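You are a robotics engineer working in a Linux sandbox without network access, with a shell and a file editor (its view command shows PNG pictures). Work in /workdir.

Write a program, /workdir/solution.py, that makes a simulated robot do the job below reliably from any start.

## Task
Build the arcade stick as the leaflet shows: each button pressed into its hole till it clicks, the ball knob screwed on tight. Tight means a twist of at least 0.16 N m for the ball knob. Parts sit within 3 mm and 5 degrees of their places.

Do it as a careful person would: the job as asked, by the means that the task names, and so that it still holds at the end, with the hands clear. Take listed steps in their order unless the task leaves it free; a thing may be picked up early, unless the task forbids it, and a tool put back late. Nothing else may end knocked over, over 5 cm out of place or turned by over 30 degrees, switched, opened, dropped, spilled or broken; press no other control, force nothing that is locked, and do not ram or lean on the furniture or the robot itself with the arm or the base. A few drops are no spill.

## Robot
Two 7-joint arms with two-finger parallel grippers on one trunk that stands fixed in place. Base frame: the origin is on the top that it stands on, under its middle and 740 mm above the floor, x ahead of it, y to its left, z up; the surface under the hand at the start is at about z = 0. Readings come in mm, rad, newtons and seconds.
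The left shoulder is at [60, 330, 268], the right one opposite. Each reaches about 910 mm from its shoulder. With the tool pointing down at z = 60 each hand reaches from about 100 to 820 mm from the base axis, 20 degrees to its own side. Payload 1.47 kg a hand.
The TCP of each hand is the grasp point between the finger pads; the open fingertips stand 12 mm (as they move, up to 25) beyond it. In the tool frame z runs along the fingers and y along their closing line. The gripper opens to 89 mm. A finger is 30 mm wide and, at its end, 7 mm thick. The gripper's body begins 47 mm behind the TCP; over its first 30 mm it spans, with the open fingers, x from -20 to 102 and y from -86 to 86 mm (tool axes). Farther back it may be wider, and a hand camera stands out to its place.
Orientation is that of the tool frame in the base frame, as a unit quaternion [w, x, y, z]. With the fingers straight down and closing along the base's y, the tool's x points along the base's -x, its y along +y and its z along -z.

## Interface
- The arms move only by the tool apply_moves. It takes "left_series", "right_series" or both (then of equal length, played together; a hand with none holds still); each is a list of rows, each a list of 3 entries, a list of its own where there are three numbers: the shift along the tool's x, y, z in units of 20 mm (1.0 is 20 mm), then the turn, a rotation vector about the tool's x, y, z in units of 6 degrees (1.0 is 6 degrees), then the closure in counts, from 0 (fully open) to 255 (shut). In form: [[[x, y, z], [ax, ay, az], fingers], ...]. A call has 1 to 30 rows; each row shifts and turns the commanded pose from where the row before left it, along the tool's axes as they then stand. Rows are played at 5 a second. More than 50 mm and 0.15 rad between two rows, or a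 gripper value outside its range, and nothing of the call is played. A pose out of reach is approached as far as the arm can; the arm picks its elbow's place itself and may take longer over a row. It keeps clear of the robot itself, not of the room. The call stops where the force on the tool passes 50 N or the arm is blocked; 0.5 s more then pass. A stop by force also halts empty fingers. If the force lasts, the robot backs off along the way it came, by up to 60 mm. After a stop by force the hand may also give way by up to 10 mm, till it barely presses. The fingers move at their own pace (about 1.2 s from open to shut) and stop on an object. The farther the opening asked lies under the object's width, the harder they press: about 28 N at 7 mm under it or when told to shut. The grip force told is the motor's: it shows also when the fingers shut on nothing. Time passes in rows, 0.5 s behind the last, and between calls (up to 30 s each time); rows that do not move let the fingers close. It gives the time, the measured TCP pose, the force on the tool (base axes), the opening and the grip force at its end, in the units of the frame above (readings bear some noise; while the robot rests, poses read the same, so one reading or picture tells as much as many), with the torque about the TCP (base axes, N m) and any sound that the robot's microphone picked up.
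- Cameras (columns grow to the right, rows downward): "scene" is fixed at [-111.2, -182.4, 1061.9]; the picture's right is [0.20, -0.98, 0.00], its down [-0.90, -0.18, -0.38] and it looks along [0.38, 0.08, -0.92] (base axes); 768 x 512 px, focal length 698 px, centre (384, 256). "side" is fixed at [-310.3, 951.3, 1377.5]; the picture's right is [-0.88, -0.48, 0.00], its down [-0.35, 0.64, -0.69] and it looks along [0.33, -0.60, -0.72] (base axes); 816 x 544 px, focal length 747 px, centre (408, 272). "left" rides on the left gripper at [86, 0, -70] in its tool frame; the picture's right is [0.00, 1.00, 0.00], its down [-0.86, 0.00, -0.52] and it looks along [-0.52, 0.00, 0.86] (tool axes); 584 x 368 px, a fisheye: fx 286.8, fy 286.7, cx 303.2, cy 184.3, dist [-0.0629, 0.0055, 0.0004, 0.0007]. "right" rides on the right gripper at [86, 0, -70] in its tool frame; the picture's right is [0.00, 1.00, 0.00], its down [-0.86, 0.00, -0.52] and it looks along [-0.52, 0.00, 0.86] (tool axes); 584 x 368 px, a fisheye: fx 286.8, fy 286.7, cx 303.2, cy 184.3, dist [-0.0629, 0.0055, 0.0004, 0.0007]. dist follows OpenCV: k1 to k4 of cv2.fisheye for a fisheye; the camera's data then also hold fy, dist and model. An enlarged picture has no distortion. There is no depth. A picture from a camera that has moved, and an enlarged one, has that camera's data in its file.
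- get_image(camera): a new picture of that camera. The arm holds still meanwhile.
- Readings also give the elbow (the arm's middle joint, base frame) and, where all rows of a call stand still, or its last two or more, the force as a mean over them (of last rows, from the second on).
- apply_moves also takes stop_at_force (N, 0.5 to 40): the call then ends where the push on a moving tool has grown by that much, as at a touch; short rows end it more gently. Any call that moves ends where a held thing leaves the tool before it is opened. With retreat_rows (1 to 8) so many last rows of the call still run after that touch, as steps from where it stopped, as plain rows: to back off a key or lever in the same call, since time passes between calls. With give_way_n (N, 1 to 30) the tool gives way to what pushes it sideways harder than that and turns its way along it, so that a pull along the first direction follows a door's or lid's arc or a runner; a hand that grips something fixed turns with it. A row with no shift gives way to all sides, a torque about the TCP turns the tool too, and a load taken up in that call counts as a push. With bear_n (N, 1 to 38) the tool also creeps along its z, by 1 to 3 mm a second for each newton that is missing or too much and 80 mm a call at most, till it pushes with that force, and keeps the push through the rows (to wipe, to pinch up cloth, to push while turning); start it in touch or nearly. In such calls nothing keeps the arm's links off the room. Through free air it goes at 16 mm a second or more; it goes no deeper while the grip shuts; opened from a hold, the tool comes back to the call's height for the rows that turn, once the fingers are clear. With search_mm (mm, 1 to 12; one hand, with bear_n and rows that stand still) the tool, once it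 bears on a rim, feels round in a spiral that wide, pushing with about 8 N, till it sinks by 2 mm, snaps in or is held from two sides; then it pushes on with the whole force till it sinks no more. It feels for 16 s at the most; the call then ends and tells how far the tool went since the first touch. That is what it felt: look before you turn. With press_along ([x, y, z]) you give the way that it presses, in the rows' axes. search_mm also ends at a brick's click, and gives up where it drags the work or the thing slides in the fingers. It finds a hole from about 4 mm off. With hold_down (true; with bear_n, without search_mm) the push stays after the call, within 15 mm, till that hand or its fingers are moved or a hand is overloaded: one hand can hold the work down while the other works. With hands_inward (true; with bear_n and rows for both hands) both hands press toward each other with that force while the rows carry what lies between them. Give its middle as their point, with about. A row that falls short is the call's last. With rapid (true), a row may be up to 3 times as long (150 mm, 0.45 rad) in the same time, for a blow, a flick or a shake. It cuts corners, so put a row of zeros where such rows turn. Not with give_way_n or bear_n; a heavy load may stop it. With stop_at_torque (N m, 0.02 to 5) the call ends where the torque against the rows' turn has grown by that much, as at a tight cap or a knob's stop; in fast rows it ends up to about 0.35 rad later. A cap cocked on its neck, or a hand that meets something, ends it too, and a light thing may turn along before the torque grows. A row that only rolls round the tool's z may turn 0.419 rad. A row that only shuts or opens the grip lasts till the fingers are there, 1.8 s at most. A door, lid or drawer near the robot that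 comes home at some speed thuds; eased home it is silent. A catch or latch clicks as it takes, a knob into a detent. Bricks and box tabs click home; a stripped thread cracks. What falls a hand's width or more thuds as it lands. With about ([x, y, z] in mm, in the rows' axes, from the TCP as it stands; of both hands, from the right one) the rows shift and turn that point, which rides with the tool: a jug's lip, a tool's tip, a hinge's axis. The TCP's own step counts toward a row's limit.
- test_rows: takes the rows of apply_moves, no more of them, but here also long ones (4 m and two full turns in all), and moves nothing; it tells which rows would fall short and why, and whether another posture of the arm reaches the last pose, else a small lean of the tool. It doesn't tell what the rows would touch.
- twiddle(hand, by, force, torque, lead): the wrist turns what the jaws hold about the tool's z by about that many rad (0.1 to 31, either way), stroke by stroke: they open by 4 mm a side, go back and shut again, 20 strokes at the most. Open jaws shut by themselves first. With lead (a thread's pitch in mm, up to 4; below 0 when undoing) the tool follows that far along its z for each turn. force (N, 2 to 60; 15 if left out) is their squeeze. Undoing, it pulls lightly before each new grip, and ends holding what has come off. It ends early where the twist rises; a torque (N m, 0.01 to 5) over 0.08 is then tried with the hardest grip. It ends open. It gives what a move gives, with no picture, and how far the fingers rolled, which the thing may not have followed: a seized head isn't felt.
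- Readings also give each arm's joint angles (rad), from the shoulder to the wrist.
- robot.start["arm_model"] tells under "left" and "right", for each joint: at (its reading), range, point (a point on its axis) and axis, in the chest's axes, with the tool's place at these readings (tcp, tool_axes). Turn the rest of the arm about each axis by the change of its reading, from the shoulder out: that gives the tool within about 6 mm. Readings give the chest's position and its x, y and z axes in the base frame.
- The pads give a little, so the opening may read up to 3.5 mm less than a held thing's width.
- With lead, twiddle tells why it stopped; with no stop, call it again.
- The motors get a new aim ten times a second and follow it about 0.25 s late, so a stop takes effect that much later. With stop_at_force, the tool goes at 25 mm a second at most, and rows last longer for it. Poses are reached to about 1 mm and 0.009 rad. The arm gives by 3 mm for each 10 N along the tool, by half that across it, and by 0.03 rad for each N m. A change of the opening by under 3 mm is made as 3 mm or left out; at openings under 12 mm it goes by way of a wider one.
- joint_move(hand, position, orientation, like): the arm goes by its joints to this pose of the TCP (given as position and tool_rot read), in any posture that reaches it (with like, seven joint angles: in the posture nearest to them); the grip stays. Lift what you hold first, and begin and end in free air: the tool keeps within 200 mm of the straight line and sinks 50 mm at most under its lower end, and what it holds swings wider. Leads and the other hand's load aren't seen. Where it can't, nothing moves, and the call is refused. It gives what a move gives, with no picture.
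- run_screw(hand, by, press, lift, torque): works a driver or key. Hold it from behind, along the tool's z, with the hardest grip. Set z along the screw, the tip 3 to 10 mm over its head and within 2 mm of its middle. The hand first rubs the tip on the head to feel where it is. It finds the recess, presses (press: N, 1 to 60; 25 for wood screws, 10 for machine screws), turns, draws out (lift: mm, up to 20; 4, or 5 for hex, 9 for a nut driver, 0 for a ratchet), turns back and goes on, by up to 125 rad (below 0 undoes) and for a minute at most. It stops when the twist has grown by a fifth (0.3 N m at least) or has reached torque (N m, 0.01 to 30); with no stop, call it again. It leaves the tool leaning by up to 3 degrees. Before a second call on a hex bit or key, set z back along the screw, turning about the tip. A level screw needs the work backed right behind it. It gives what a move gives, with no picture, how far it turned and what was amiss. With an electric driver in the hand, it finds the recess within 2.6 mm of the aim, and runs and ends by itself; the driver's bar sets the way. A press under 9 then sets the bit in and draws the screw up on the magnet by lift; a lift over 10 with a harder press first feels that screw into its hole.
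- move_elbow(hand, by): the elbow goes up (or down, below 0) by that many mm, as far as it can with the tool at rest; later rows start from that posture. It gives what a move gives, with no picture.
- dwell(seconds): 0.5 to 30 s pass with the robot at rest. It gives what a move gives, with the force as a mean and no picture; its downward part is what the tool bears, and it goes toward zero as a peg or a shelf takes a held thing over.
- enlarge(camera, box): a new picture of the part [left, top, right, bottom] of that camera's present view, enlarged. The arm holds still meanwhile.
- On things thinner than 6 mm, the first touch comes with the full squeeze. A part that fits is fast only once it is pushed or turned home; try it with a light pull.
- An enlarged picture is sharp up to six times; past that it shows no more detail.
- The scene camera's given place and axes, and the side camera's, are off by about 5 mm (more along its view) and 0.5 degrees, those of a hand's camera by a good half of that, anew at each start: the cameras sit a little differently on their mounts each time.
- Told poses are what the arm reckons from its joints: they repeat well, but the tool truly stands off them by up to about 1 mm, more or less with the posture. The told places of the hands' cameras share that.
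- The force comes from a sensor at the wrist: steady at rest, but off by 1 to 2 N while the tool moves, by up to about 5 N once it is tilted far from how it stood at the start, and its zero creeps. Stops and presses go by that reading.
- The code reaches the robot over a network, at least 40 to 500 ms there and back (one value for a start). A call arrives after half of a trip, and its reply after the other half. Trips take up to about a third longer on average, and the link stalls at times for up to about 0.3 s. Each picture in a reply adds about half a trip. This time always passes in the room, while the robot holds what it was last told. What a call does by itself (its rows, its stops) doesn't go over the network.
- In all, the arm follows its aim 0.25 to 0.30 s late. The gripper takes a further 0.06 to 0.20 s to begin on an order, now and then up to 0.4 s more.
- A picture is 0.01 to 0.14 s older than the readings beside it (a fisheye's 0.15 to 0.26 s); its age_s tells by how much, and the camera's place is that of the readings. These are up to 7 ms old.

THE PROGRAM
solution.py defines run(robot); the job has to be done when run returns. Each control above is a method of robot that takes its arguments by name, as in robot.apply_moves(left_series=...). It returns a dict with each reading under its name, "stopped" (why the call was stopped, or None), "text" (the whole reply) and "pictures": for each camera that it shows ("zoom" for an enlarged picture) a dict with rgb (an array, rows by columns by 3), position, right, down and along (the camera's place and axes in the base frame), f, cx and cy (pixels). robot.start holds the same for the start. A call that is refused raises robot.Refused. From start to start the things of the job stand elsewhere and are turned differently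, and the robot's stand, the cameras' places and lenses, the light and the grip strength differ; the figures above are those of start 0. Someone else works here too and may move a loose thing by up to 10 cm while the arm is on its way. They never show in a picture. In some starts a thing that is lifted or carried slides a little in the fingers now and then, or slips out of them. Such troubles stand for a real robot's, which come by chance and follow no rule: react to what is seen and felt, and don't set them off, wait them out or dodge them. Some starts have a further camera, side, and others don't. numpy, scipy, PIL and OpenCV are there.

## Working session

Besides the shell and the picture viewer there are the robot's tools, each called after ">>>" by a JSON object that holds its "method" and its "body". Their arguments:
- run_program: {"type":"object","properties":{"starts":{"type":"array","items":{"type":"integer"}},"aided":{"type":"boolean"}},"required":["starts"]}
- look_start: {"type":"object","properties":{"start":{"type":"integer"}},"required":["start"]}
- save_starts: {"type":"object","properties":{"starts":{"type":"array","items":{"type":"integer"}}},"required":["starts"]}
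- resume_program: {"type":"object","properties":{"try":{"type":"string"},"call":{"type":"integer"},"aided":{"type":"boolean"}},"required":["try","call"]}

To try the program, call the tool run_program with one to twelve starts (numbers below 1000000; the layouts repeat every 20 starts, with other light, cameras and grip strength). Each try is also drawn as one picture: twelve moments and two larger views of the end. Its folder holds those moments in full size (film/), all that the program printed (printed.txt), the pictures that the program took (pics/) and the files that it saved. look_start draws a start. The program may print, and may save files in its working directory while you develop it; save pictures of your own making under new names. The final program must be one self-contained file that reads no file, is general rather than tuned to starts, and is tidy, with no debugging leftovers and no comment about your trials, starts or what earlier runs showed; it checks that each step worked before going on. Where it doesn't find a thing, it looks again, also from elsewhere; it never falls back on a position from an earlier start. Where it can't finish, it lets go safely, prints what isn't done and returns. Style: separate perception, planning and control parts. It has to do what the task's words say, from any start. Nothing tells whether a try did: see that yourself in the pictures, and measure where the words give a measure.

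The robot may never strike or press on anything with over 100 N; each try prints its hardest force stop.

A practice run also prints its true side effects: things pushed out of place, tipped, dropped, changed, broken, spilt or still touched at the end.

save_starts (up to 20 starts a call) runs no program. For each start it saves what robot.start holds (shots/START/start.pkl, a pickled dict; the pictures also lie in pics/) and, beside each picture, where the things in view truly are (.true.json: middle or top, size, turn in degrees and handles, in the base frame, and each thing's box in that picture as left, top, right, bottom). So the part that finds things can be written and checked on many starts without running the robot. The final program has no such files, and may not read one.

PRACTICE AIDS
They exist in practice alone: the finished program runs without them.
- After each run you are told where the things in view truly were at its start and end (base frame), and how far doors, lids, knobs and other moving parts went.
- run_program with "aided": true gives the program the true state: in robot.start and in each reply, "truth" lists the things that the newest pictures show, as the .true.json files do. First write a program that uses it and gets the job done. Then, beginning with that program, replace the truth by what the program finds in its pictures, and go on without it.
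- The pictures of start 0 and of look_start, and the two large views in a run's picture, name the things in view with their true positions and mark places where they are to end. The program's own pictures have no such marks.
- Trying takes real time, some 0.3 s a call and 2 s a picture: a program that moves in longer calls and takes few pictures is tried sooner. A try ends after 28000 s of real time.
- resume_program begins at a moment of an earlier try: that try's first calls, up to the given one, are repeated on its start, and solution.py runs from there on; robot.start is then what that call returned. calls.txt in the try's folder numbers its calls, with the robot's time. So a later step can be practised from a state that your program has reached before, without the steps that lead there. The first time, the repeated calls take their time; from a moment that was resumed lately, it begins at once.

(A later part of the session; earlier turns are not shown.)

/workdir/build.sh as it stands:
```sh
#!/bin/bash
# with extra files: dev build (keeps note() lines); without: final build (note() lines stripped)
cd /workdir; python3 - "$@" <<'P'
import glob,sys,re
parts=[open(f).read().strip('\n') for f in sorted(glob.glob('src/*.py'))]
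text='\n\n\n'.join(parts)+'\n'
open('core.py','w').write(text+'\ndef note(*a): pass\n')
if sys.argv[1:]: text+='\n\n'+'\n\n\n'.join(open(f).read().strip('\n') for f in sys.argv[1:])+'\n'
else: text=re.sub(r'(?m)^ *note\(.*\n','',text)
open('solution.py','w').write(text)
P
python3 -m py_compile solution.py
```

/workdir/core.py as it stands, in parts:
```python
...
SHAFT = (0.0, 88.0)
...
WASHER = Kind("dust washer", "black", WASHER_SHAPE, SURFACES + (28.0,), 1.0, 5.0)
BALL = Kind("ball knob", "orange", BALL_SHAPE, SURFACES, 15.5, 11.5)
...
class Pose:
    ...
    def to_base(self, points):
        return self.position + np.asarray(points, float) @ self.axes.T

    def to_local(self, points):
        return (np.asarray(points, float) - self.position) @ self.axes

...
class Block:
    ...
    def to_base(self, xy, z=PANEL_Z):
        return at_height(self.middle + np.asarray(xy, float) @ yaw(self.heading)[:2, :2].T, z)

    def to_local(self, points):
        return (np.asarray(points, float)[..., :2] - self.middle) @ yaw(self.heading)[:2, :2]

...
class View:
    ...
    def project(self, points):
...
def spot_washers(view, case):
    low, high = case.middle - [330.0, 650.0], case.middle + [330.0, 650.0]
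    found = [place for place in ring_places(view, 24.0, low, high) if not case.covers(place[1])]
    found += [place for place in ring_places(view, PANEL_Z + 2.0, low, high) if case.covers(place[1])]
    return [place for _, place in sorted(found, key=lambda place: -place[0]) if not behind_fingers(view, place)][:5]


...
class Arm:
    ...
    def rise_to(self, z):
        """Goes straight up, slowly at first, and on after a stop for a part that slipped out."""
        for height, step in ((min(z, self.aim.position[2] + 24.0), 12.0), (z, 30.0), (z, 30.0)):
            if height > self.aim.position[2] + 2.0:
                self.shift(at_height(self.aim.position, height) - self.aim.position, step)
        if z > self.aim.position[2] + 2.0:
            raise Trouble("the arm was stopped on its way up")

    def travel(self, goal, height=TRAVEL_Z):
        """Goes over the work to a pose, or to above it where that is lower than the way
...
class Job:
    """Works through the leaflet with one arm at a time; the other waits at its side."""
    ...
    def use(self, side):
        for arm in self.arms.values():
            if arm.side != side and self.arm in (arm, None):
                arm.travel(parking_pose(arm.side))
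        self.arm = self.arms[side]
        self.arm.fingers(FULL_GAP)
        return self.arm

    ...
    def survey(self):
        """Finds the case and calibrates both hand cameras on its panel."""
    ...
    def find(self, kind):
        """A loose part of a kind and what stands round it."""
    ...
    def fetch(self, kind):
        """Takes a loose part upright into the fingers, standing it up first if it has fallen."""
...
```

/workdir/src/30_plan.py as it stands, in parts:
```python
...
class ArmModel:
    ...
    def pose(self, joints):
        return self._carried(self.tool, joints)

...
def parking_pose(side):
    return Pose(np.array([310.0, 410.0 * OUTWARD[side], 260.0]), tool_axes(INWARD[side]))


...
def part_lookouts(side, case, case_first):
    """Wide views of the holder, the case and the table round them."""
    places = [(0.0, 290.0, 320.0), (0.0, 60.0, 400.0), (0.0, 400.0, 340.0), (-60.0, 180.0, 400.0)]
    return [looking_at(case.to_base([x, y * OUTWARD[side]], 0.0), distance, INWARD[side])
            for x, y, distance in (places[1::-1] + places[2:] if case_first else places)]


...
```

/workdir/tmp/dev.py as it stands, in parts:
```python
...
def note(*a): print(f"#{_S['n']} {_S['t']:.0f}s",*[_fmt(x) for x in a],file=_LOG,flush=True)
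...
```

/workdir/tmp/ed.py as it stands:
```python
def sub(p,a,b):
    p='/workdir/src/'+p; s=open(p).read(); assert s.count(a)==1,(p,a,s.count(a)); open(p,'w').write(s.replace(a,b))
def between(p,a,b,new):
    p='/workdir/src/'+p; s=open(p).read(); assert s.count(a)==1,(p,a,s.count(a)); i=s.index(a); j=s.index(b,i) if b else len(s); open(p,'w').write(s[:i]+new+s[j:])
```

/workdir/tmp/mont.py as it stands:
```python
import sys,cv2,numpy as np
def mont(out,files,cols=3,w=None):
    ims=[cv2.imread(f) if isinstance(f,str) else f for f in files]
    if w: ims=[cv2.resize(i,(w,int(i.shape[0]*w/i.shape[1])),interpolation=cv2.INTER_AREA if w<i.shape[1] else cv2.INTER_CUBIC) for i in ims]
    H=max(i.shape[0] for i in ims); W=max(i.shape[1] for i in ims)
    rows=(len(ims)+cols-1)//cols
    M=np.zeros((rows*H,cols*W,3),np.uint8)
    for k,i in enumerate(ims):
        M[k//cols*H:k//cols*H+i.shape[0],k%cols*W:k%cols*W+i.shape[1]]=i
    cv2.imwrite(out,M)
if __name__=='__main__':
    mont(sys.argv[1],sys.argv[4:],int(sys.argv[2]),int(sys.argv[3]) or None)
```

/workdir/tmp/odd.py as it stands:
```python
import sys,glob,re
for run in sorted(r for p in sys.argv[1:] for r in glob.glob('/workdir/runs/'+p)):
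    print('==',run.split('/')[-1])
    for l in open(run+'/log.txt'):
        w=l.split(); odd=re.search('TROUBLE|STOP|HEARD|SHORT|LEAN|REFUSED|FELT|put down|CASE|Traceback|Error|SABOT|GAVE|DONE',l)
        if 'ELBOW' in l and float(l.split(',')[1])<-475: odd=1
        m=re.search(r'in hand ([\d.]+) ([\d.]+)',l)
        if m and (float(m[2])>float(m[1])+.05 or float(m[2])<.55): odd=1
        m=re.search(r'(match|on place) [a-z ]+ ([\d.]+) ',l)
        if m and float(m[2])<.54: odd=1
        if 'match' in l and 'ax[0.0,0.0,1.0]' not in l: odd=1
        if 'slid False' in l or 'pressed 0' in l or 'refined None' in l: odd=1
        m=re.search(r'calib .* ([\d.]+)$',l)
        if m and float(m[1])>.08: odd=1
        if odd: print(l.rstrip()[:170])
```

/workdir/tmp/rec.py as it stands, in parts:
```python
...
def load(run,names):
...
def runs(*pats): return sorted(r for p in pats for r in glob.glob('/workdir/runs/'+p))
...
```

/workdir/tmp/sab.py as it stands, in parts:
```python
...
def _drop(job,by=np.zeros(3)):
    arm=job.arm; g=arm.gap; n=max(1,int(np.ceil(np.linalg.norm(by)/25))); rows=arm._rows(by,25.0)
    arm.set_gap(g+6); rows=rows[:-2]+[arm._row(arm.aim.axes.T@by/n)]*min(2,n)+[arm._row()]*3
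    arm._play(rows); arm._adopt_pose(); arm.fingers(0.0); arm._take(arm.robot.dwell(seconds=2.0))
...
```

>>> {"method": "run_program", "body": {"starts": [0,7,3,9], "aided": true}}

```text
start 0: the program ran to its end; ended at 224 s after 147 calls; force stops 0; side effects: none; picture: runs/029_start0/film.png
truly, at the start (base frame, mm): shaft sleeve middle [337.0, 196.0, 33.0], turned -90.0 degrees; dust washer middle [337.0, 132.0, 29.0], turned -90.0 degrees; green arcade button middle [215.0, 191.0, 20.0], turned -90.0 degrees; red arcade button middle [215.0, 129.0, 20.0], turned -90.0 degrees; yellow arcade button middle [238.0, 247.0, 16.0], turned -34.0 degrees; blue arcade button middle [273.0, 129.0, 20.0], turned -90.0 degrees; yellow arcade button middle [215.0, -309.0, 20.0], turned -90.0 degrees; blue arcade button middle [284.0, -464.0, 16.0], turned 23.0 degrees; red arcade button middle [273.0, -309.0, 20.0], turned -90.0 degrees; green arcade button middle [226.0, -421.0, 16.0], turned 84.0 degrees; ball knob middle [337.0, -340.0, 37.0], turned -90.0 degrees; arcade stick leaflet middle [517.0, -357.0, 133.0], turned -91.0 degrees; teal t-shirt middle [530.0, 34.0, 46.0], its own corners (two of the hem, then the upper outer ends) [[629.0, -9.0, 2.0], [597.0, 10.0, 2.0], [627.0, 73.0, 31.0], [626.0, 60.0, 4.0]], the middle of its top edge [472.0, 55.0, 79.0], 13% lying open; sleeve holder middle [277.0, 160.0, 16.0], turned -90.0 degrees; ball holder middle [277.0, -340.0, 14.0], turned -90.0 degrees; arcade stick case middle [282.0, -90.0, 45.0], turned -90.0 degrees
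truly, at the end (base frame, mm): shaft sleeve middle [337.0, 196.0, 33.0], turned -90.0 degrees; dust washer middle [282.0, -3.0, 53.0], turned -78.0 degrees; green arcade button middle [215.0, 191.0, 20.0], turned -90.0 degrees; red arcade button middle [215.0, 129.0, 20.0], turned -90.0 degrees; yellow arcade button middle [238.0, 247.0, 16.0], turned -34.0 degrees; blue arcade button middle [273.0, 129.0, 20.0], turned -90.0 degrees; yellow arcade button middle [215.0, -309.0, 20.0], turned -90.0 degrees; blue arcade button middle [284.0, -464.0, 16.0], turned 23.0 degrees; red arcade button middle [273.0, -309.0, 20.0], turned -90.0 degrees; green arcade button middle [226.0, -421.0, 16.0], turned 84.0 degrees; ball knob middle [337.0, -340.0, 37.0], turned -90.0 degrees; green lead middle [344.0, 420.0, 3.0]; ball holder middle [277.0, -340.0, 14.0], turned -90.0 degrees; green jack plug middle [217.0, 398.0, 7.0], turned -101.0 degrees; green jack plug middle [217.0, 442.0, 7.0], turned -111.0 degrees; yellow lead middle [344.0, 490.0, 3.0]
Not done: red button, yellow button, yellow button, green button, green button, blue button, blue button, shaft sleeve, dust washer, ball knob

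start 7: the program ran to its end; ended at 194 s after 138 calls; force stops 0; side effects: none; picture: runs/029_start7/film.png
truly, at the start (base frame, mm): shaft sleeve middle [337.0, 196.0, 33.0], turned -90.0 degrees; dust washer middle [337.0, 132.0, 29.0], turned -90.0 degrees; green arcade button middle [215.0, 191.0, 20.0], turned -90.0 degrees; red arcade button middle [215.0, 129.0, 20.0], turned -90.0 degrees; yellow arcade button middle [273.0, 191.0, 20.0], turned -90.0 degrees; blue arcade button middle [273.0, 129.0, 20.0], turned -90.0 degrees; yellow arcade button middle [215.0, -309.0, 20.0], turned -90.0 degrees; blue arcade button middle [297.0, -450.0, 16.0], turned 83.0 degrees; red arcade button middle [273.0, -309.0, 20.0], turned -90.0 degrees; green arcade button middle [238.0, -424.0, 16.0], turned 37.0 degrees; ball knob middle [337.0, -340.0, 37.0], turned -90.0 degrees; teal t-shirt middle [530.0, 34.0, 46.0], its own corners (two of the hem, then the upper outer ends) [[629.0, -9.0, 2.0], [597.0, 10.0, 2.0], [627.0, 73.0, 31.0], [626.0, 60.0, 4.0]], the middle of its top edge [472.0, 55.0, 79.0], 13% lying open; sleeve holder middle [277.0, 160.0, 16.0], turned -90.0 degrees; arcade stick case middle [282.0, -90.0, 45.0], turned -90.0 degrees; arcade stick leaflet middle [555.0, -304.0, 133.0], turned -99.0 degrees; ball holder middle [277.0, -340.0, 14.0], turned -90.0 degrees
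truly, at the end (base frame, mm): shaft sleeve middle [337.0, 196.0, 33.0], turned -90.0 degrees; dust washer middle [282.0, 0.0, 53.0], turned -89.0 degrees; green arcade button middle [215.0, 191.0, 20.0], turned -90.0 degrees; red arcade button middle [215.0, 129.0, 20.0], turned -90.0 degrees; yellow arcade button middle [273.0, 191.0, 20.0], turned -90.0 degrees; blue arcade button middle [273.0, 129.0, 20.0], turned -90.0 degrees; yellow arcade button middle [215.0, -309.0, 20.0], turned -90.0 degrees; blue arcade button middle [297.0, -450.0, 16.0], turned 83.0 degrees; red arcade button middle [273.0, -309.0, 20.0], turned -90.0 degrees; green arcade button middle [238.0, -424.0, 16.0], turned 37.0 degrees; ball knob middle [337.0, -340.0, 37.0], turned -90.0 degrees; green lead middle [344.0, 420.0, 3.0]; ball holder middle [277.0, -340.0, 14.0], turned -90.0 degrees; green jack plug middle [217.0, 398.0, 7.0], turned -101.0 degrees; green jack plug middle [217.0, 442.0, 7.0], turned -111.0 degrees; yellow lead middle [344.0, 490.0, 3.0]
Not done: red button, yellow button, yellow button, green button, green button, blue button, blue button, shaft sleeve, dust washer, ball knob

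start 3: the program ran to its end; ended at 528 s after 321 calls; force stops 0; side effects: none; picture: runs/029_start3/film.png
truly, at the start (base frame, mm): shaft sleeve middle [337.0, 343.0, 33.0], turned -85.0 degrees; dust washer middle [342.0, 279.0, 29.0], turned -85.0 degrees; green arcade button middle [216.0, 327.0, 20.0], turned -85.0 degrees; red arcade button middle [221.0, 265.0, 20.0], turned -85.0 degrees; yellow arcade button middle [273.0, 332.0, 20.0], turned -85.0 degrees; blue arcade button middle [259.0, 403.0, 16.0], turned -112.0 degrees; yellow arcade button middle [222.0, -155.0, 20.0], turned -88.0 degrees; blue arcade button middle [297.0, -324.0, 16.0], turned 80.0 degrees; red arcade button middle [279.0, -153.0, 20.0], turned -88.0 degrees; green arcade button middle [282.0, -215.0, 20.0], turned -88.0 degrees; ball knob middle [345.0, -181.0, 37.0], turned -88.0 degrees; arcade stick leaflet middle [533.0, -150.0, 133.0], turned -97.0 degrees; sleeve holder middle [280.0, 302.0, 16.0], turned -85.0 degrees; teal t-shirt middle [530.0, 184.0, 46.0], its own corners (two of the hem, then the upper outer ends) [[629.0, 141.0, 2.0], [597.0, 160.0, 2.0], [627.0, 223.0, 31.0], [626.0, 210.0, 4.0]], the middle of its top edge [472.0, 205.0, 79.0], 13% lying open; arcade stick case middle [282.0, 60.0, 45.0], turned -90.0 degrees; ball holder middle [285.0, -183.0, 14.0], turned -88.0 degrees
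truly, at the end (base frame, mm): shaft sleeve middle [337.0, 343.0, 33.0], turned -85.0 degrees; dust washer middle [321.0, 226.0, 12.0], turned -46.0 degrees; green arcade button middle [216.0, 327.0, 20.0], turned -85.0 degrees; red arcade button middle [221.0, 265.0, 20.0], turned -85.0 degrees; yellow arcade button middle [273.0, 332.0, 20.0], turned -85.0 degrees; blue arcade button middle [259.0, 403.0, 16.0], turned -112.0 degrees; yellow arcade button middle [222.0, -155.0, 20.0], turned -88.0 degrees; blue arcade button middle [297.0, -324.0, 16.0], turned 80.0 degrees; red arcade button middle [279.0, -153.0, 20.0], turned -88.0 degrees; green arcade button middle [282.0, -215.0, 20.0], turned -88.0 degrees; ball knob middle [345.0, -181.0, 37.0], turned -88.0 degrees; sleeve holder middle [280.0, 302.0, 16.0], turned -85.0 degrees; blue jack plug middle [217.0, -523.0, 7.0], turned 94.0 degrees; blue lead middle [344.0, -545.0, 3.0]; green jack plug middle [217.0, 548.0, 7.0], turned -101.0 degrees; green lead middle [344.0, 570.0, 3.0]
gave up dust washer no loose dust washer was found
Stopped: no loose dust washer was found
Not done: red button, yellow button, yellow button, green button, green button, blue button, blue button, shaft sleeve, dust washer, ball knob

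start 9: the program ran to its end; ended at 234 s after 150 calls; force stops 0; side effects: none; picture: runs/029_start9/film.png
truly, at the start (base frame, mm): shaft sleeve middle [337.0, 246.0, 33.0], turned -90.0 degrees; dust washer middle [337.0, 182.0, 29.0], turned -90.0 degrees; green arcade button middle [215.0, 241.0, 20.0], turned -90.0 degrees; red arcade button middle [215.0, 179.0, 20.0], turned -90.0 degrees; yellow arcade button middle [273.0, 241.0, 20.0], turned -90.0 degrees; blue arcade button middle [232.0, 295.0, 16.0], turned -120.0 degrees; yellow arcade button middle [223.0, -250.0, 20.0], turned -91.0 degrees; blue arcade button middle [256.0, -376.0, 16.0], turned -6.0 degrees; red arcade button middle [281.0, -250.0, 20.0], turned -91.0 degrees; green arcade button middle [281.0, -312.0, 20.0], turned -91.0 degrees; ball knob middle [345.0, -282.0, 37.0], turned -91.0 degrees; arcade stick leaflet middle [558.0, -306.0, 133.0], turned -96.0 degrees; ball holder middle [285.0, -281.0, 14.0], turned -91.0 degrees; teal t-shirt middle [530.0, 84.0, 46.0], its own corners (two of the hem, then the upper outer ends) [[629.0, 41.0, 2.0], [597.0, 60.0, 2.0], [627.0, 123.0, 31.0], [626.0, 110.0, 4.0]], the middle of its top edge [472.0, 105.0, 79.0], 13% lying open; arcade stick case middle [282.0, -40.0, 45.0], turned -90.0 degrees; sleeve holder middle [277.0, 210.0, 16.0], turned -90.0 degrees
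truly, at the end (base frame, mm): shaft sleeve middle [337.0, 246.0, 33.0], turned -90.0 degrees; dust washer middle [280.0, 49.0, 53.0], turned -92.0 degrees; green arcade button middle [215.0, 241.0, 20.0], turned -90.0 degrees; red arcade button middle [215.0, 179.0, 20.0], turned -90.0 degrees; yellow arcade button middle [273.0, 241.0, 20.0], turned -90.0 degrees; blue arcade button middle [232.0, 295.0, 16.0], turned -120.0 degrees; yellow arcade button middle [223.0, -250.0, 20.0], turned -91.0 degrees; blue arcade button middle [256.0, -376.0, 16.0], turned -6.0 degrees; red arcade button middle [281.0, -250.0, 20.0], turned -91.0 degrees; green arcade button middle [281.0, -312.0, 20.0], turned -91.0 degrees; ball knob middle [345.0, -282.0, 37.0], turned -91.0 degrees; green jack plug middle [217.0, 448.0, 7.0], turned -101.0 degrees; green jack plug middle [217.0, 492.0, 7.0], turned -111.0 degrees; ball holder middle [285.0, -281.0, 14.0], turned -91.0 degrees; arcade stick leaflet middle [558.0, -306.0, 133.0], turned -96.0 degrees; sleeve holder middle [277.0, 210.0, 16.0], turned -90.0 degrees
Not done: red button, yellow button, yellow button, green button, green button, blue button, blue button, shaft sleeve, dust washer, ball knob
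```

```bash
cd /workdir; python3 tmp/odd.py '029*' | grep -v "match\|on place" | cut -c1-165 | head -60; grep -h " grasp\|gripped" runs/029*/log.txt | cut -c1-100
```

```text
== 029_start0
#96 149s SABOTAGE dust washer B 0.17 -10 tcp [45.26,198.62] now (([49.46,211.03],29.0,27))
#96 149s TROUBLE the dust washer slipped out
#145 220s DONE dust washer
== 029_start3
#122 190s SABOTAGE dust washer B 0.62 20 tcp [23.03,138.94] now (([38.95,165.83],12.0,34))
#122 190s TROUBLE the dust washer slipped out
#195 312s TROUBLE no loose dust washer was found
#260 422s TROUBLE no loose dust washer was found
#319 521s TROUBLE no loose dust washer was found
#319 521s GAVE UP dust washer no loose dust washer was found
== 029_start7
#87 123s   HEARD thud
#90 128s SABOTAGE dust washer A 0.1 0 tcp [54.57,221.57] now (([54.47,221.27],29.0,0))
#90 128s TROUBLE the dust washer slipped out
#123 170s in hand 0.65 0.78 [1.45,-0.0,-2.85]
#136 190s DONE dust washer
== 029_start9
#90 149s SABOTAGE dust washer B 0.76 0 tcp [13.15,120.58] now (([21.24,139.09],53.0,0))
#90 149s TROUBLE the dust washer slipped out
#148 230s DONE dust washer
#81 126s grasp [336.91,131.25,47.78] 90.0 0.0 5.0 0.0
#88 137s gripped 36.0 [0.79,0.05,-0.18] [-0.06,-0.03,0.15]
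#119 183s grasp [330.32,117.14,47.85] 67.68 10.0 5.0 8.0
#126 194s gripped 37.7 [-0.22,-0.24,-0.35] [-0.21,-0.25,0.03]
#111 171s grasp [342.53,279.94,47.78] 90.0 0.0 5.0 0.0
#114 178s gripped 36.8 [0.27,-0.24,-0.18] [-0.07,-0.28,-0.1]
#81 112s grasp [337.41,132.37,47.78] 90.0 0.0 5.0 0.0
#84 118s gripped 36.0 [-0.21,0.03,0.32] [-0.43,-0.49,0.12]
#113 156s grasp [337.26,132.27,47.78] 90.0 0.0 5.0 0.0
#117 164s gripped 36.0 [0.54,-0.57,0.22] [-0.53,-0.48,0.37]
#81 132s grasp [336.47,182.43,47.78] 90.0 0.0 5.0 0.0
#84 138s gripped 35.9 [-0.27,-0.03,0.32] [-0.09,0.36,0.47]
#115 181s grasp [302.62,109.86,80.26] 90.0 58.0 0.41 -58.0
#123 195s gripped 35.9 [0.78,0.54,-2.86] [-1.44,0.79,2.44]
```

```bash
cd /workdir; cat > tmp/v19.py <<'E'
from rec import *
ims=[];P=np.array([321.,226,12])
for r in load('029_start3',['spot_parts']):
    v,k,case,known=r['args']
    if k is not WASHER or not 122<r['n']<196: continue
    u=v.project(P).astype(int); print(r['n'],v.origin.round(),u,[p.round().tolist() for p in spot_washers(v,case)])
    if 30<u[0]<554 and 30<u[1]<338: ims.append(cv2.resize(v.rgb[u[1]-30:u[1]+30,u[0]-30:u[0]+30,::-1],(240,240),interpolation=cv2.INTER_CUBIC))
mont('tmp/m1.png',ims,6,240)
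E
python3 tmp/v19.py; grep "^#1[2-9][0-9]" runs/029_start3/log.txt | cut -c1-120 | head -30
```

```text
136 [282. 121. 408.] [276 256] [[582.0, -40.0, 24.0]]
139 [281. 352. 328.] [268  77] [[219.0, 262.0, 24.0]]
148 [282. 462. 348.] [273  14] [[219.0, 261.0, 24.0], [230.0, 543.0, 24.0], [234.0, 655.0, 24.0]]
163 [222. 242. 408.] [232 174] [[294.0, 220.0, 24.0], [596.0, -73.0, 24.0]]
174 [282.   2. 397.] [329  34] [[585.0, -3.0, 24.0], [219.0, -152.0, 24.0]]
183 [ 282. -228.  317.] [326 -82] [[611.0, -181.0, 24.0], [5.0, 11.0, 24.0], [494.0, -63.0, 24.0], [344.0, -177.0, 24.0]]
192 [ 281. -337.  337.] [323 -99] [[197.0, -512.0, 24.0], [198.0, -554.0, 24.0]]
195 [ 221. -118.  397.] [360 -16] []
#122 190s SABOTAGE dust washer B 0.62 20 tcp [23.03,138.94] now (([38.95,165.83],12.0,34))
#122 190s TROUBLE the dust washer slipped out
#133 202s on place dust washer 0.12 [2.4,2.15,19.55]
#145 220s washer 0.76 0.79
#145 220s washer 0.54 0.65
#145 220s match dust washer 0.0 None
#154 236s washer 0.74 0.81
#154 236s washer 0.54 0.56
#154 236s match dust washer 0.0 None
#160 246s washer 0.03 0.35
#160 246s washer 0.17 0.35
#160 246s match dust washer 0.0 None
#169 264s washer 0.17 0.36
#169 264s washer 0.31 0.31
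#169 264s match dust washer 0.0 None
#180 285s washer 0.85 0.75
#180 285s washer 0.74 0.53
#180 285s match dust washer 0.0 None
#189 300s washer 0.96 1.0
#189 300s match dust washer 0.4 dust washer@[346.16,-182.37,32.19]ax[-0.23,0.76,0.61]
#195 312s TROUBLE no loose dust washer was found
```

View /workdir/tmp/m1.png

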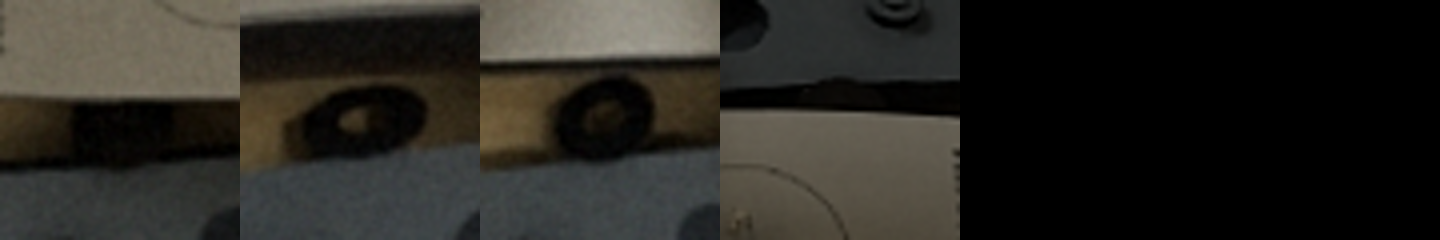

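```bash
cd /workdir; cat > tmp/e22.py <<'E'
def _ball(job):
    r=job.arm.robot.get_image(camera='scene'); T=[t for t in r['truth'] if 'knob' in t['name']]
    return [(job.case.to_local(np.array(t['centre'])),t['centre'][2],t['tilt']) for t in T]
def _build(job):
    job.survey(); job.use('right'); job.fetch(BALL); arm=job.arm
    r=np.random.default_rng(int(abs(job.arms['left'].lens['position'][0])*100)); f=r.choice([0,0,.2,.4,.6,.8,1.])
    arm.rise_to(r.uniform(70,135) if f==0 else 135); _drop(job,(job.case.to_base(SHAFT)-arm.aim.position)*[1,1,0]*f)
    z=arm.pose.position[2]
    arm.travel(parking_pose('right')); a=_ball(job); arm.robot.dwell(seconds=10.); note('SABOTAGE',f,z,a,_ball(job))
    job.astray=True; job.held=None
    try: note('found',job.find(BALL)[0])
    except Trouble as t: note('TROUBLE',t)
Job.build=_build
E
cd tmp; python3 - <<'E'
from ed import *
sub('30_plan.py','(-60.0, 180.0, 400.0)]','(-60.0, 180.0, 400.0),\n              (0.0, 170.0, 260.0)]')
E
cd ..; ./build.sh tmp/dev.py tmp/sab.py tmp/e22.py
```

```text
(no output)
```

>>> {"method": "run_program", "body": {"starts": [0,1,2,4,6,8], "aided": true}}

```text
start 0: the program ran to its end; ended at 226 s after 137 calls; force stops 0; side effects: none; picture: runs/030_start0/film.png
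truly, at the start (base frame, mm): shaft sleeve middle [337.0, 196.0, 33.0], turned -90.0 degrees; dust washer middle [337.0, 132.0, 29.0], turned -90.0 degrees; green arcade button middle [215.0, 191.0, 20.0], turned -90.0 degrees; red arcade button middle [215.0, 129.0, 20.0], turned -90.0 degrees; yellow arcade button middle [238.0, 247.0, 16.0], turned -34.0 degrees; blue arcade button middle [273.0, 129.0, 20.0], turned -90.0 degrees; yellow arcade button middle [215.0, -309.0, 20.0], turned -90.0 degrees; blue arcade button middle [284.0, -464.0, 16.0], turned 23.0 degrees; red arcade button middle [273.0, -309.0, 20.0], turned -90.0 degrees; green arcade button middle [226.0, -421.0, 16.0], turned 84.0 degrees; ball knob middle [337.0, -340.0, 37.0], turned -90.0 degrees; arcade stick leaflet middle [517.0, -357.0, 133.0], turned -91.0 degrees; teal t-shirt middle [530.0, 34.0, 46.0], its own corners (two of the hem, then the upper outer ends) [[629.0, -9.0, 2.0], [597.0, 10.0, 2.0], [627.0, 73.0, 31.0], [626.0, 60.0, 4.0]], the middle of its top edge [472.0, 55.0, 79.0], 13% lying open; sleeve holder middle [277.0, 160.0, 16.0], turned -90.0 degrees; ball holder middle [277.0, -340.0, 14.0], turned -90.0 degrees; arcade stick case middle [282.0, -90.0, 45.0], turned -90.0 degrees
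truly, at the end (base frame, mm): shaft sleeve middle [337.0, 196.0, 33.0], turned -90.0 degrees; dust washer middle [337.0, 132.0, 29.0], turned -90.0 degrees; green arcade button middle [215.0, 191.0, 20.0], turned -90.0 degrees; red arcade button middle [215.0, 129.0, 20.0], turned -90.0 degrees; yellow arcade button middle [238.0, 247.0, 16.0], turned -34.0 degrees; blue arcade button middle [273.0, 129.0, 20.0], turned -90.0 degrees; yellow arcade button middle [215.0, -309.0, 20.0], turned -90.0 degrees; blue arcade button middle [284.0, -464.0, 16.0], turned 23.0 degrees; red arcade button middle [273.0, -309.0, 20.0], turned -90.0 degrees; green arcade button middle [226.0, -421.0, 16.0], turned 84.0 degrees; ball knob middle [312.0, -166.0, 61.0], turned -87.0 degrees; green lead middle [344.0, 420.0, 3.0]; ball holder middle [277.0, -340.0, 14.0], turned -90.0 degrees; green jack plug middle [217.0, 398.0, 7.0], turned -101.0 degrees; green jack plug middle [217.0, 442.0, 7.0], turned -111.0 degrees; yellow lead middle [344.0, 490.0, 3.0]
Not done: red button, red button, yellow button, yellow button, green button, green button, blue button, blue button, shaft sleeve, dust washer, ball knob

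start 1: the program ran to its end; ended at 209 s after 144 calls; force stops 0; side effects: none; picture: runs/030_start1/film.png
truly, at the start (base frame, mm): shaft sleeve middle [337.0, 346.0, 33.0], turned -90.0 degrees; dust washer middle [337.0, 282.0, 29.0], turned -90.0 degrees; green arcade button middle [215.0, 341.0, 20.0], turned -90.0 degrees; red arcade button middle [215.0, 279.0, 20.0], turned -90.0 degrees; yellow arcade button middle [281.0, 401.0, 16.0], turned 130.0 degrees; blue arcade button middle [273.0, 279.0, 20.0], turned -90.0 degrees; yellow arcade button middle [213.0, -147.0, 20.0], turned -94.0 degrees; blue arcade button middle [208.0, -209.0, 20.0], turned -94.0 degrees; red arcade button middle [309.0, -296.0, 16.0], turned -23.0 degrees; green arcade button middle [238.0, -302.0, 16.0], turned 27.0 degrees; ball knob middle [332.0, -187.0, 37.0], turned -94.0 degrees; arcade stick leaflet middle [577.0, -193.0, 133.0], turned -84.0 degrees; ball holder middle [272.0, -183.0, 14.0], turned -94.0 degrees; arcade stick case middle [282.0, 60.0, 45.0], turned -90.0 degrees; teal t-shirt middle [530.0, 184.0, 46.0], its own corners (two of the hem, then the upper outer ends) [[629.0, 141.0, 2.0], [597.0, 160.0, 2.0], [627.0, 223.0, 31.0], [626.0, 210.0, 4.0]], the middle of its top edge [472.0, 205.0, 79.0], 13% lying open; sleeve holder middle [277.0, 310.0, 16.0], turned -90.0 degrees
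truly, at the end (base frame, mm): shaft sleeve middle [337.0, 346.0, 33.0], turned -90.0 degrees; dust washer middle [337.0, 282.0, 29.0], turned -90.0 degrees; green arcade button middle [215.0, 341.0, 20.0], turned -90.0 degrees; red arcade button middle [215.0, 279.0, 20.0], turned -90.0 degrees; yellow arcade button middle [281.0, 401.0, 16.0], turned 130.0 degrees; blue arcade button middle [273.0, 279.0, 20.0], turned -90.0 degrees; yellow arcade button middle [212.0, -147.0, 20.0], turned -94.0 degrees; blue arcade button middle [208.0, -209.0, 20.0], turned -94.0 degrees; red arcade button middle [309.0, -296.0, 16.0], turned -23.0 degrees; green arcade button middle [238.0, -302.0, 16.0], turned 27.0 degrees; ball knob middle [311.0, 23.0, 60.0], turned 121.0 degrees; sleeve holder middle [277.0, 310.0, 16.0], turned -90.0 degrees; blue jack plug middle [217.0, -523.0, 7.0], turned 94.0 degrees; blue lead middle [344.0, -545.0, 3.0]; green jack plug middle [217.0, 548.0, 7.0], turned -101.0 degrees; green lead middle [344.0, 570.0, 3.0]
Not done: red button, red button, yellow button, yellow button, green button, green button, blue button, blue button, shaft sleeve, dust washer, ball knob

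start 2: the program ran to its end; ended at 143 s after 85 calls; force stops 0; side effects: none; picture: runs/030_start2/film.png
truly, at the start (base frame, mm): shaft sleeve middle [338.0, 281.0, 33.0], turned -90.0 degrees; dust washer middle [338.0, 217.0, 29.0], turned -90.0 degrees; green arcade button middle [216.0, 276.0, 20.0], turned -90.0 degrees; red arcade button middle [216.0, 214.0, 20.0], turned -90.0 degrees; yellow arcade button middle [267.0, 354.0, 16.0], turned 114.0 degrees; blue arcade button middle [275.0, 276.0, 20.0], turned 142.0 degrees; yellow arcade button middle [215.0, -209.0, 20.0], turned -90.0 degrees; blue arcade button middle [215.0, -271.0, 20.0], turned -90.0 degrees; red arcade button middle [273.0, -209.0, 20.0], turned -90.0 degrees; green arcade button middle [254.0, -360.0, 16.0], turned -58.0 degrees; ball knob middle [337.0, -240.0, 37.0], turned -90.0 degrees; arcade stick leaflet middle [527.0, -292.0, 133.0], turned -97.0 degrees; arcade stick case middle [282.0, 10.0, 45.0], turned -90.0 degrees; ball holder middle [277.0, -240.0, 14.0], turned -90.0 degrees; teal t-shirt middle [530.0, 134.0, 46.0], its own corners (two of the hem, then the upper outer ends) [[629.0, 91.0, 2.0], [597.0, 110.0, 2.0], [627.0, 173.0, 31.0], [626.0, 160.0, 4.0]], the middle of its top edge [472.0, 155.0, 79.0], 13% lying open; sleeve holder middle [278.0, 245.0, 16.0], turned -90.0 degrees
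truly, at the end (base frame, mm): shaft sleeve middle [338.0, 281.0, 33.0], turned -90.0 degrees; dust washer middle [338.0, 217.0, 29.0], turned -90.0 degrees; green arcade button middle [216.0, 276.0, 20.0], turned -90.0 degrees; red arcade button middle [216.0, 214.0, 20.0], turned -90.0 degrees; yellow arcade button middle [267.0, 354.0, 16.0], turned 114.0 degrees; blue arcade button middle [275.0, 276.0, 20.0], turned 142.0 degrees; yellow arcade button middle [215.0, -209.0, 20.0], turned -90.0 degrees; blue arcade button middle [215.0, -271.0, 20.0], turned -90.0 degrees; red arcade button middle [273.0, -209.0, 20.0], turned -90.0 degrees; green arcade button middle [254.0, -360.0, 16.0], turned -58.0 degrees; ball knob middle [219.0, 57.0, 69.0], turned -81.0 degrees; green jack plug middle [217.0, 498.0, 7.0], turned -101.0 degrees; green lead middle [344.0, 520.0, 3.0]; arcade stick leaflet middle [527.0, -292.0, 133.0], turned -97.0 degrees; sleeve holder middle [278.0, 245.0, 16.0], turned -90.0 degrees; ball holder middle [277.0, -240.0, 14.0], turned -90.0 degrees
Not done: red button, red button, yellow button, yellow button, green button, green button, blue button, blue button, shaft sleeve, dust washer, ball knob

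start 4: the program ran to its end; ended at 216 s after 132 calls; force stops 0; side effects: none; picture: runs/030_start4/film.png
truly, at the start (base frame, mm): shaft sleeve middle [337.0, 346.0, 33.0], turned -90.0 degrees; dust washer middle [337.0, 282.0, 29.0], turned -90.0 degrees; green arcade button middle [215.0, 341.0, 20.0], turned -90.0 degrees; red arcade button middle [215.0, 279.0, 20.0], turned -90.0 degrees; yellow arcade button middle [271.0, 399.0, 16.0], turned -88.0 degrees; blue arcade button middle [274.0, 341.0, 20.0], turned 87.0 degrees; yellow arcade button middle [215.0, -159.0, 20.0], turned -90.0 degrees; blue arcade button middle [246.0, -310.0, 16.0], turned 23.0 degrees; red arcade button middle [273.0, -159.0, 20.0], turned -90.0 degrees; green arcade button middle [273.0, -221.0, 20.0], turned -90.0 degrees; ball knob middle [337.0, -190.0, 37.0], turned -90.0 degrees; arcade stick leaflet middle [520.0, -185.0, 133.0], turned -89.0 degrees; sleeve holder middle [277.0, 310.0, 16.0], turned -90.0 degrees; arcade stick case middle [282.0, 60.0, 45.0], turned -90.0 degrees; teal t-shirt middle [530.0, 184.0, 46.0], its own corners (two of the hem, then the upper outer ends) [[629.0, 141.0, 2.0], [597.0, 160.0, 2.0], [627.0, 223.0, 31.0], [626.0, 210.0, 4.0]], the middle of its top edge [472.0, 205.0, 79.0], 13% lying open; ball holder middle [277.0, -190.0, 14.0], turned -90.0 degrees
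truly, at the end (base frame, mm): shaft sleeve middle [337.0, 346.0, 33.0], turned -90.0 degrees; dust washer middle [337.0, 282.0, 29.0], turned -90.0 degrees; green arcade button middle [215.0, 341.0, 20.0], turned -90.0 degrees; red arcade button middle [215.0, 279.0, 20.0], turned -90.0 degrees; yellow arcade button middle [271.0, 399.0, 16.0], turned -88.0 degrees; blue arcade button middle [274.0, 341.0, 20.0], turned 87.0 degrees; yellow arcade button middle [214.0, -159.0, 20.0], turned -90.0 degrees; blue arcade button middle [246.0, -310.0, 16.0], turned 23.0 degrees; red arcade button middle [272.0, -159.0, 20.0], turned -90.0 degrees; green arcade button middle [272.0, -221.0, 20.0], turned -90.0 degrees; ball knob middle [297.0, 60.0, 60.0], turned -27.0 degrees; sleeve holder middle [277.0, 310.0, 16.0], turned -90.0 degrees; blue jack plug middle [217.0, -523.0, 7.0], turned 94.0 degrees; blue lead middle [344.0, -545.0, 3.0]; green jack plug middle [217.0, 548.0, 7.0], turned -101.0 degrees; green lead middle [344.0, 570.0, 3.0]
Not done: red button, red button, yellow button, yellow button, green button, green button, blue button, blue button, shaft sleeve, dust washer, ball knob

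start 6: the program ran to its end; ended at 156 s after 85 calls; force stops 0; side effects: none; picture: runs/030_start6/film.png
truly, at the start (base frame, mm): shaft sleeve middle [337.0, 296.0, 33.0], turned -90.0 degrees; dust washer middle [337.0, 232.0, 29.0], turned -90.0 degrees; green arcade button middle [215.0, 291.0, 20.0], turned -90.0 degrees; red arcade button middle [215.0, 229.0, 20.0], turned -90.0 degrees; yellow arcade button middle [273.0, 291.0, 20.0], turned -90.0 degrees; blue arcade button middle [273.0, 229.0, 20.0], turned -90.0 degrees; yellow arcade button middle [236.0, -352.0, 16.0], turned -131.0 degrees; blue arcade button middle [316.0, -351.0, 16.0], turned 153.0 degrees; red arcade button middle [273.0, -209.0, 20.0], turned -90.0 degrees; green arcade button middle [273.0, -271.0, 20.0], turned -90.0 degrees; ball knob middle [337.0, -240.0, 37.0], turned -90.0 degrees; arcade stick leaflet middle [547.0, -220.0, 133.0], turned -87.0 degrees; ball holder middle [277.0, -240.0, 14.0], turned -90.0 degrees; teal t-shirt middle [530.0, 134.0, 46.0], its own corners (two of the hem, then the upper outer ends) [[629.0, 91.0, 2.0], [597.0, 110.0, 2.0], [627.0, 173.0, 31.0], [626.0, 160.0, 4.0]], the middle of its top edge [472.0, 155.0, 79.0], 13% lying open; arcade stick case middle [282.0, 10.0, 45.0], turned -90.0 degrees; sleeve holder middle [277.0, 260.0, 16.0], turned -90.0 degrees
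truly, at the end (base frame, mm): shaft sleeve middle [337.0, 296.0, 33.0], turned -90.0 degrees; dust washer middle [337.0, 232.0, 29.0], turned -90.0 degrees; green arcade button middle [215.0, 291.0, 20.0], turned -90.0 degrees; red arcade button middle [215.0, 229.0, 20.0], turned -90.0 degrees; yellow arcade button middle [273.0, 291.0, 20.0], turned -90.0 degrees; blue arcade button middle [273.0, 229.0, 20.0], turned -90.0 degrees; yellow arcade button middle [236.0, -352.0, 16.0], turned -131.0 degrees; blue arcade button middle [316.0, -351.0, 16.0], turned 153.0 degrees; red arcade button middle [272.0, -209.0, 20.0], turned -90.0 degrees; green arcade button middle [272.0, -271.0, 20.0], turned -90.0 degrees; ball knob middle [308.0, 41.0, 69.0], turned 28.0 degrees; green jack plug middle [217.0, 498.0, 7.0], turned -101.0 degrees; green lead middle [344.0, 520.0, 3.0]; sleeve holder middle [277.0, 260.0, 16.0], turned -90.0 degrees; ball holder middle [276.0, -240.0, 14.0], turned -90.0 degrees; blue jack plug middle [217.0, -573.0, 7.0], turned 94.0 degrees
Not done: red button, red button, yellow button, yellow button, green button, green button, blue button, blue button, shaft sleeve, dust washer, ball knob

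start 8: the program ran to its end; ended at 129 s after 82 calls; force stops 0; side effects: none; picture: runs/030_start8/film.png
truly, at the start (base frame, mm): shaft sleeve middle [337.0, 296.0, 33.0], turned -90.0 degrees; dust washer middle [337.0, 232.0, 29.0], turned -90.0 degrees; green arcade button middle [215.0, 291.0, 20.0], turned -90.0 degrees; red arcade button middle [215.0, 229.0, 20.0], turned -90.0 degrees; yellow arcade button middle [273.0, 291.0, 20.0], turned -90.0 degrees; blue arcade button middle [262.0, 355.0, 16.0], turned 174.0 degrees; yellow arcade button middle [219.0, -202.0, 20.0], turned -94.0 degrees; blue arcade button middle [215.0, -264.0, 20.0], turned -94.0 degrees; red arcade button middle [277.0, -207.0, 20.0], turned -94.0 degrees; green arcade button middle [224.0, -356.0, 16.0], turned 29.0 degrees; ball knob middle [339.0, -242.0, 37.0], turned -94.0 degrees; teal t-shirt middle [530.0, 134.0, 46.0], its own corners (two of the hem, then the upper outer ends) [[629.0, 91.0, 2.0], [597.0, 110.0, 2.0], [627.0, 173.0, 31.0], [626.0, 160.0, 4.0]], the middle of its top edge [472.0, 155.0, 79.0], 13% lying open; sleeve holder middle [277.0, 260.0, 16.0], turned -90.0 degrees; arcade stick leaflet middle [552.0, -216.0, 133.0], turned -94.0 degrees; arcade stick case middle [282.0, 10.0, 45.0], turned -90.0 degrees; ball holder middle [279.0, -238.0, 14.0], turned -94.0 degrees
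truly, at the end (base frame, mm): shaft sleeve middle [337.0, 296.0, 33.0], turned -90.0 degrees; dust washer middle [337.0, 232.0, 29.0], turned -90.0 degrees; green arcade button middle [215.0, 291.0, 20.0], turned -90.0 degrees; red arcade button middle [215.0, 229.0, 20.0], turned -90.0 degrees; yellow arcade button middle [273.0, 291.0, 20.0], turned -90.0 degrees; blue arcade button middle [262.0, 355.0, 16.0], turned 174.0 degrees; yellow arcade button middle [219.0, -202.0, 20.0], turned -94.0 degrees; blue arcade button middle [215.0, -264.0, 20.0], turned -94.0 degrees; red arcade button middle [277.0, -207.0, 20.0], turned -94.0 degrees; green arcade button middle [224.0, -356.0, 16.0], turned 29.0 degrees; ball knob middle [339.0, -242.0, 37.0], turned -96.0 degrees; green jack plug middle [217.0, 498.0, 7.0], turned -101.0 degrees; green lead middle [344.0, 520.0, 3.0]; sleeve holder middle [277.0, 260.0, 16.0], turned -90.0 degrees; green jack plug middle [217.0, 542.0, 7.0], turned -111.0 degrees; ball holder middle [279.0, -238.0, 14.0], turned -94.0 degrees
Not done: red button, red button, yellow button, yellow button, green button, green button, blue button, blue button, shaft sleeve, dust washer, ball knob
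```

```bash
cd /workdir; grep -h "SABOT\|found\|TROUBLE\|match ball\|Error" runs/030*/log.txt | cut -c1-160
```

```text
#52 74s match ball knob 0.78 ball knob@[337.49,-339.78,20.0]ax[0.0,0.0,1.0]
#72 118s SABOTAGE 0.6 134.7 (([29.71,-75.97],61.0,12)) (([29.71,-75.97],61.0,12))
#82 132s match ball knob 0.37 ball knob@[310.74,-161.86,52.0]ax[0.0,0.0,1.0]
#97 157s match ball knob 0.37 ball knob@[310.48,-161.45,52.0]ax[0.0,0.0,1.0]
#106 170s match ball knob 0.37 ball knob@[310.62,-161.44,52.0]ax[0.0,0.0,1.0]
#117 188s match ball knob 0.38 ball knob@[308.9,-169.58,52.0]ax[0.0,0.0,1.0]
#132 215s match ball knob 0.36 ball knob@[308.97,-169.69,52.0]ax[0.0,0.0,1.0]
#135 220s TROUBLE no loose ball knob was found
#52 65s match ball knob 0.77 ball knob@[331.76,-186.38,20.0]ax[0.0,0.0,1.0]
#73 107s SABOTAGE 0.6 134.6 (([29.37,-37.24],60.0,117)) (([29.37,-37.24],60.0,117))
#83 120s match ball knob 0.35 ball knob@[309.78,27.47,52.0]ax[0.0,0.0,1.0]
#98 142s match ball knob 0.35 ball knob@[309.47,27.1,52.0]ax[0.0,0.0,1.0]
#113 161s match ball knob 0.34 ball knob@[309.3,27.62,52.0]ax[0.0,0.0,1.0]
#124 176s match ball knob 0.38 ball knob@[308.79,18.79,52.0]ax[0.0,0.0,1.0]
#139 200s match ball knob 0.37 ball knob@[309.04,18.85,52.0]ax[0.0,0.0,1.0]
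#142 204s TROUBLE no loose ball knob was found
#52 75s match ball knob 0.78 ball knob@[336.75,-239.41,20.0]ax[0.0,0.0,1.0]
#73 122s SABOTAGE 1.0 134.2 (([-62.27,46.92],69.0,147)) (([-62.27,46.92],69.0,147))
#83 138s match ball knob 0.7 ball knob@[218.03,56.98,52.0]ax[0.0,0.0,1.0]
#83 138s found ball knob@[218.03,56.98,52.0]ax[0.0,0.0,1.0]
#52 74s match ball knob 0.78 ball knob@[336.07,-188.65,20.0]ax[0.0,0.0,1.0]
#73 120s SABOTAGE 0.8 135.3 (([16.22,-0.93],60.0,72)) (([16.22,-0.93],60.0,72))
#83 134s match ball knob 0.39 ball knob@[297.39,65.3,52.0]ax[0.0,0.0,1.0]
#98 161s match ball knob 0.39 ball knob@[297.53,65.48,52.0]ax[0.0,0.0,1.0]
#112 182s match ball knob 0.33 ball knob@[300.57,56.35,52.0]ax[0.0,0.0,1.0]
#127 206s match ball knob 0.33 ball knob@[299.78,56.17,52.0]ax[0.0,0.0,1.0]
#130 210s TROUBLE no loose ball knob was found
#52 85s match ball knob 0.76 ball knob@[335.79,-239.9,20.0]ax[0.0,0.0,1.0]
#73 133s SABOTAGE 0.6 134.1 (([27.09,31.49],69.0,52)) (([27.09,31.49],69.0,52))
#83 150s match ball knob 0.7 ball knob@[307.97,39.64,52.0]ax[0.0,0.0,1.0]
#83 150s found ball knob@[307.97,39.64,52.0]ax[0.0,0.0,1.0]
#52 73s match ball knob 0.79 ball knob@[338.68,-242.37,20.0]ax[0.0,0.0,1.0]
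#70 111s SABOTAGE 0.0 92.8 (([57.37,-251.63],37.0,0)) (([57.37,-251.63],37.0,0))
#80 126s match ball knob 0.79 ball knob@[338.99,-242.23,20.0]ax[0.0,0.0,1.0]
#80 126s found ball knob@[338.99,-242.23,20.0]ax[0.0,0.0,1.0]
```

```bash
cd /workdir; cat > tmp/v20.py <<'E'
from rec import *
ims=[]
for run in runs('030*'):
    R=[r for r in load(run,['locate_part'])][1:2]
    for r in R: ims+=[v.rgb[100:484,100:484,::-1].copy() for v in r['args'][0]]
mont('tmp/m1.png',ims,6,250)
E
python3 tmp/v20.py
```

```text
(no output)
```

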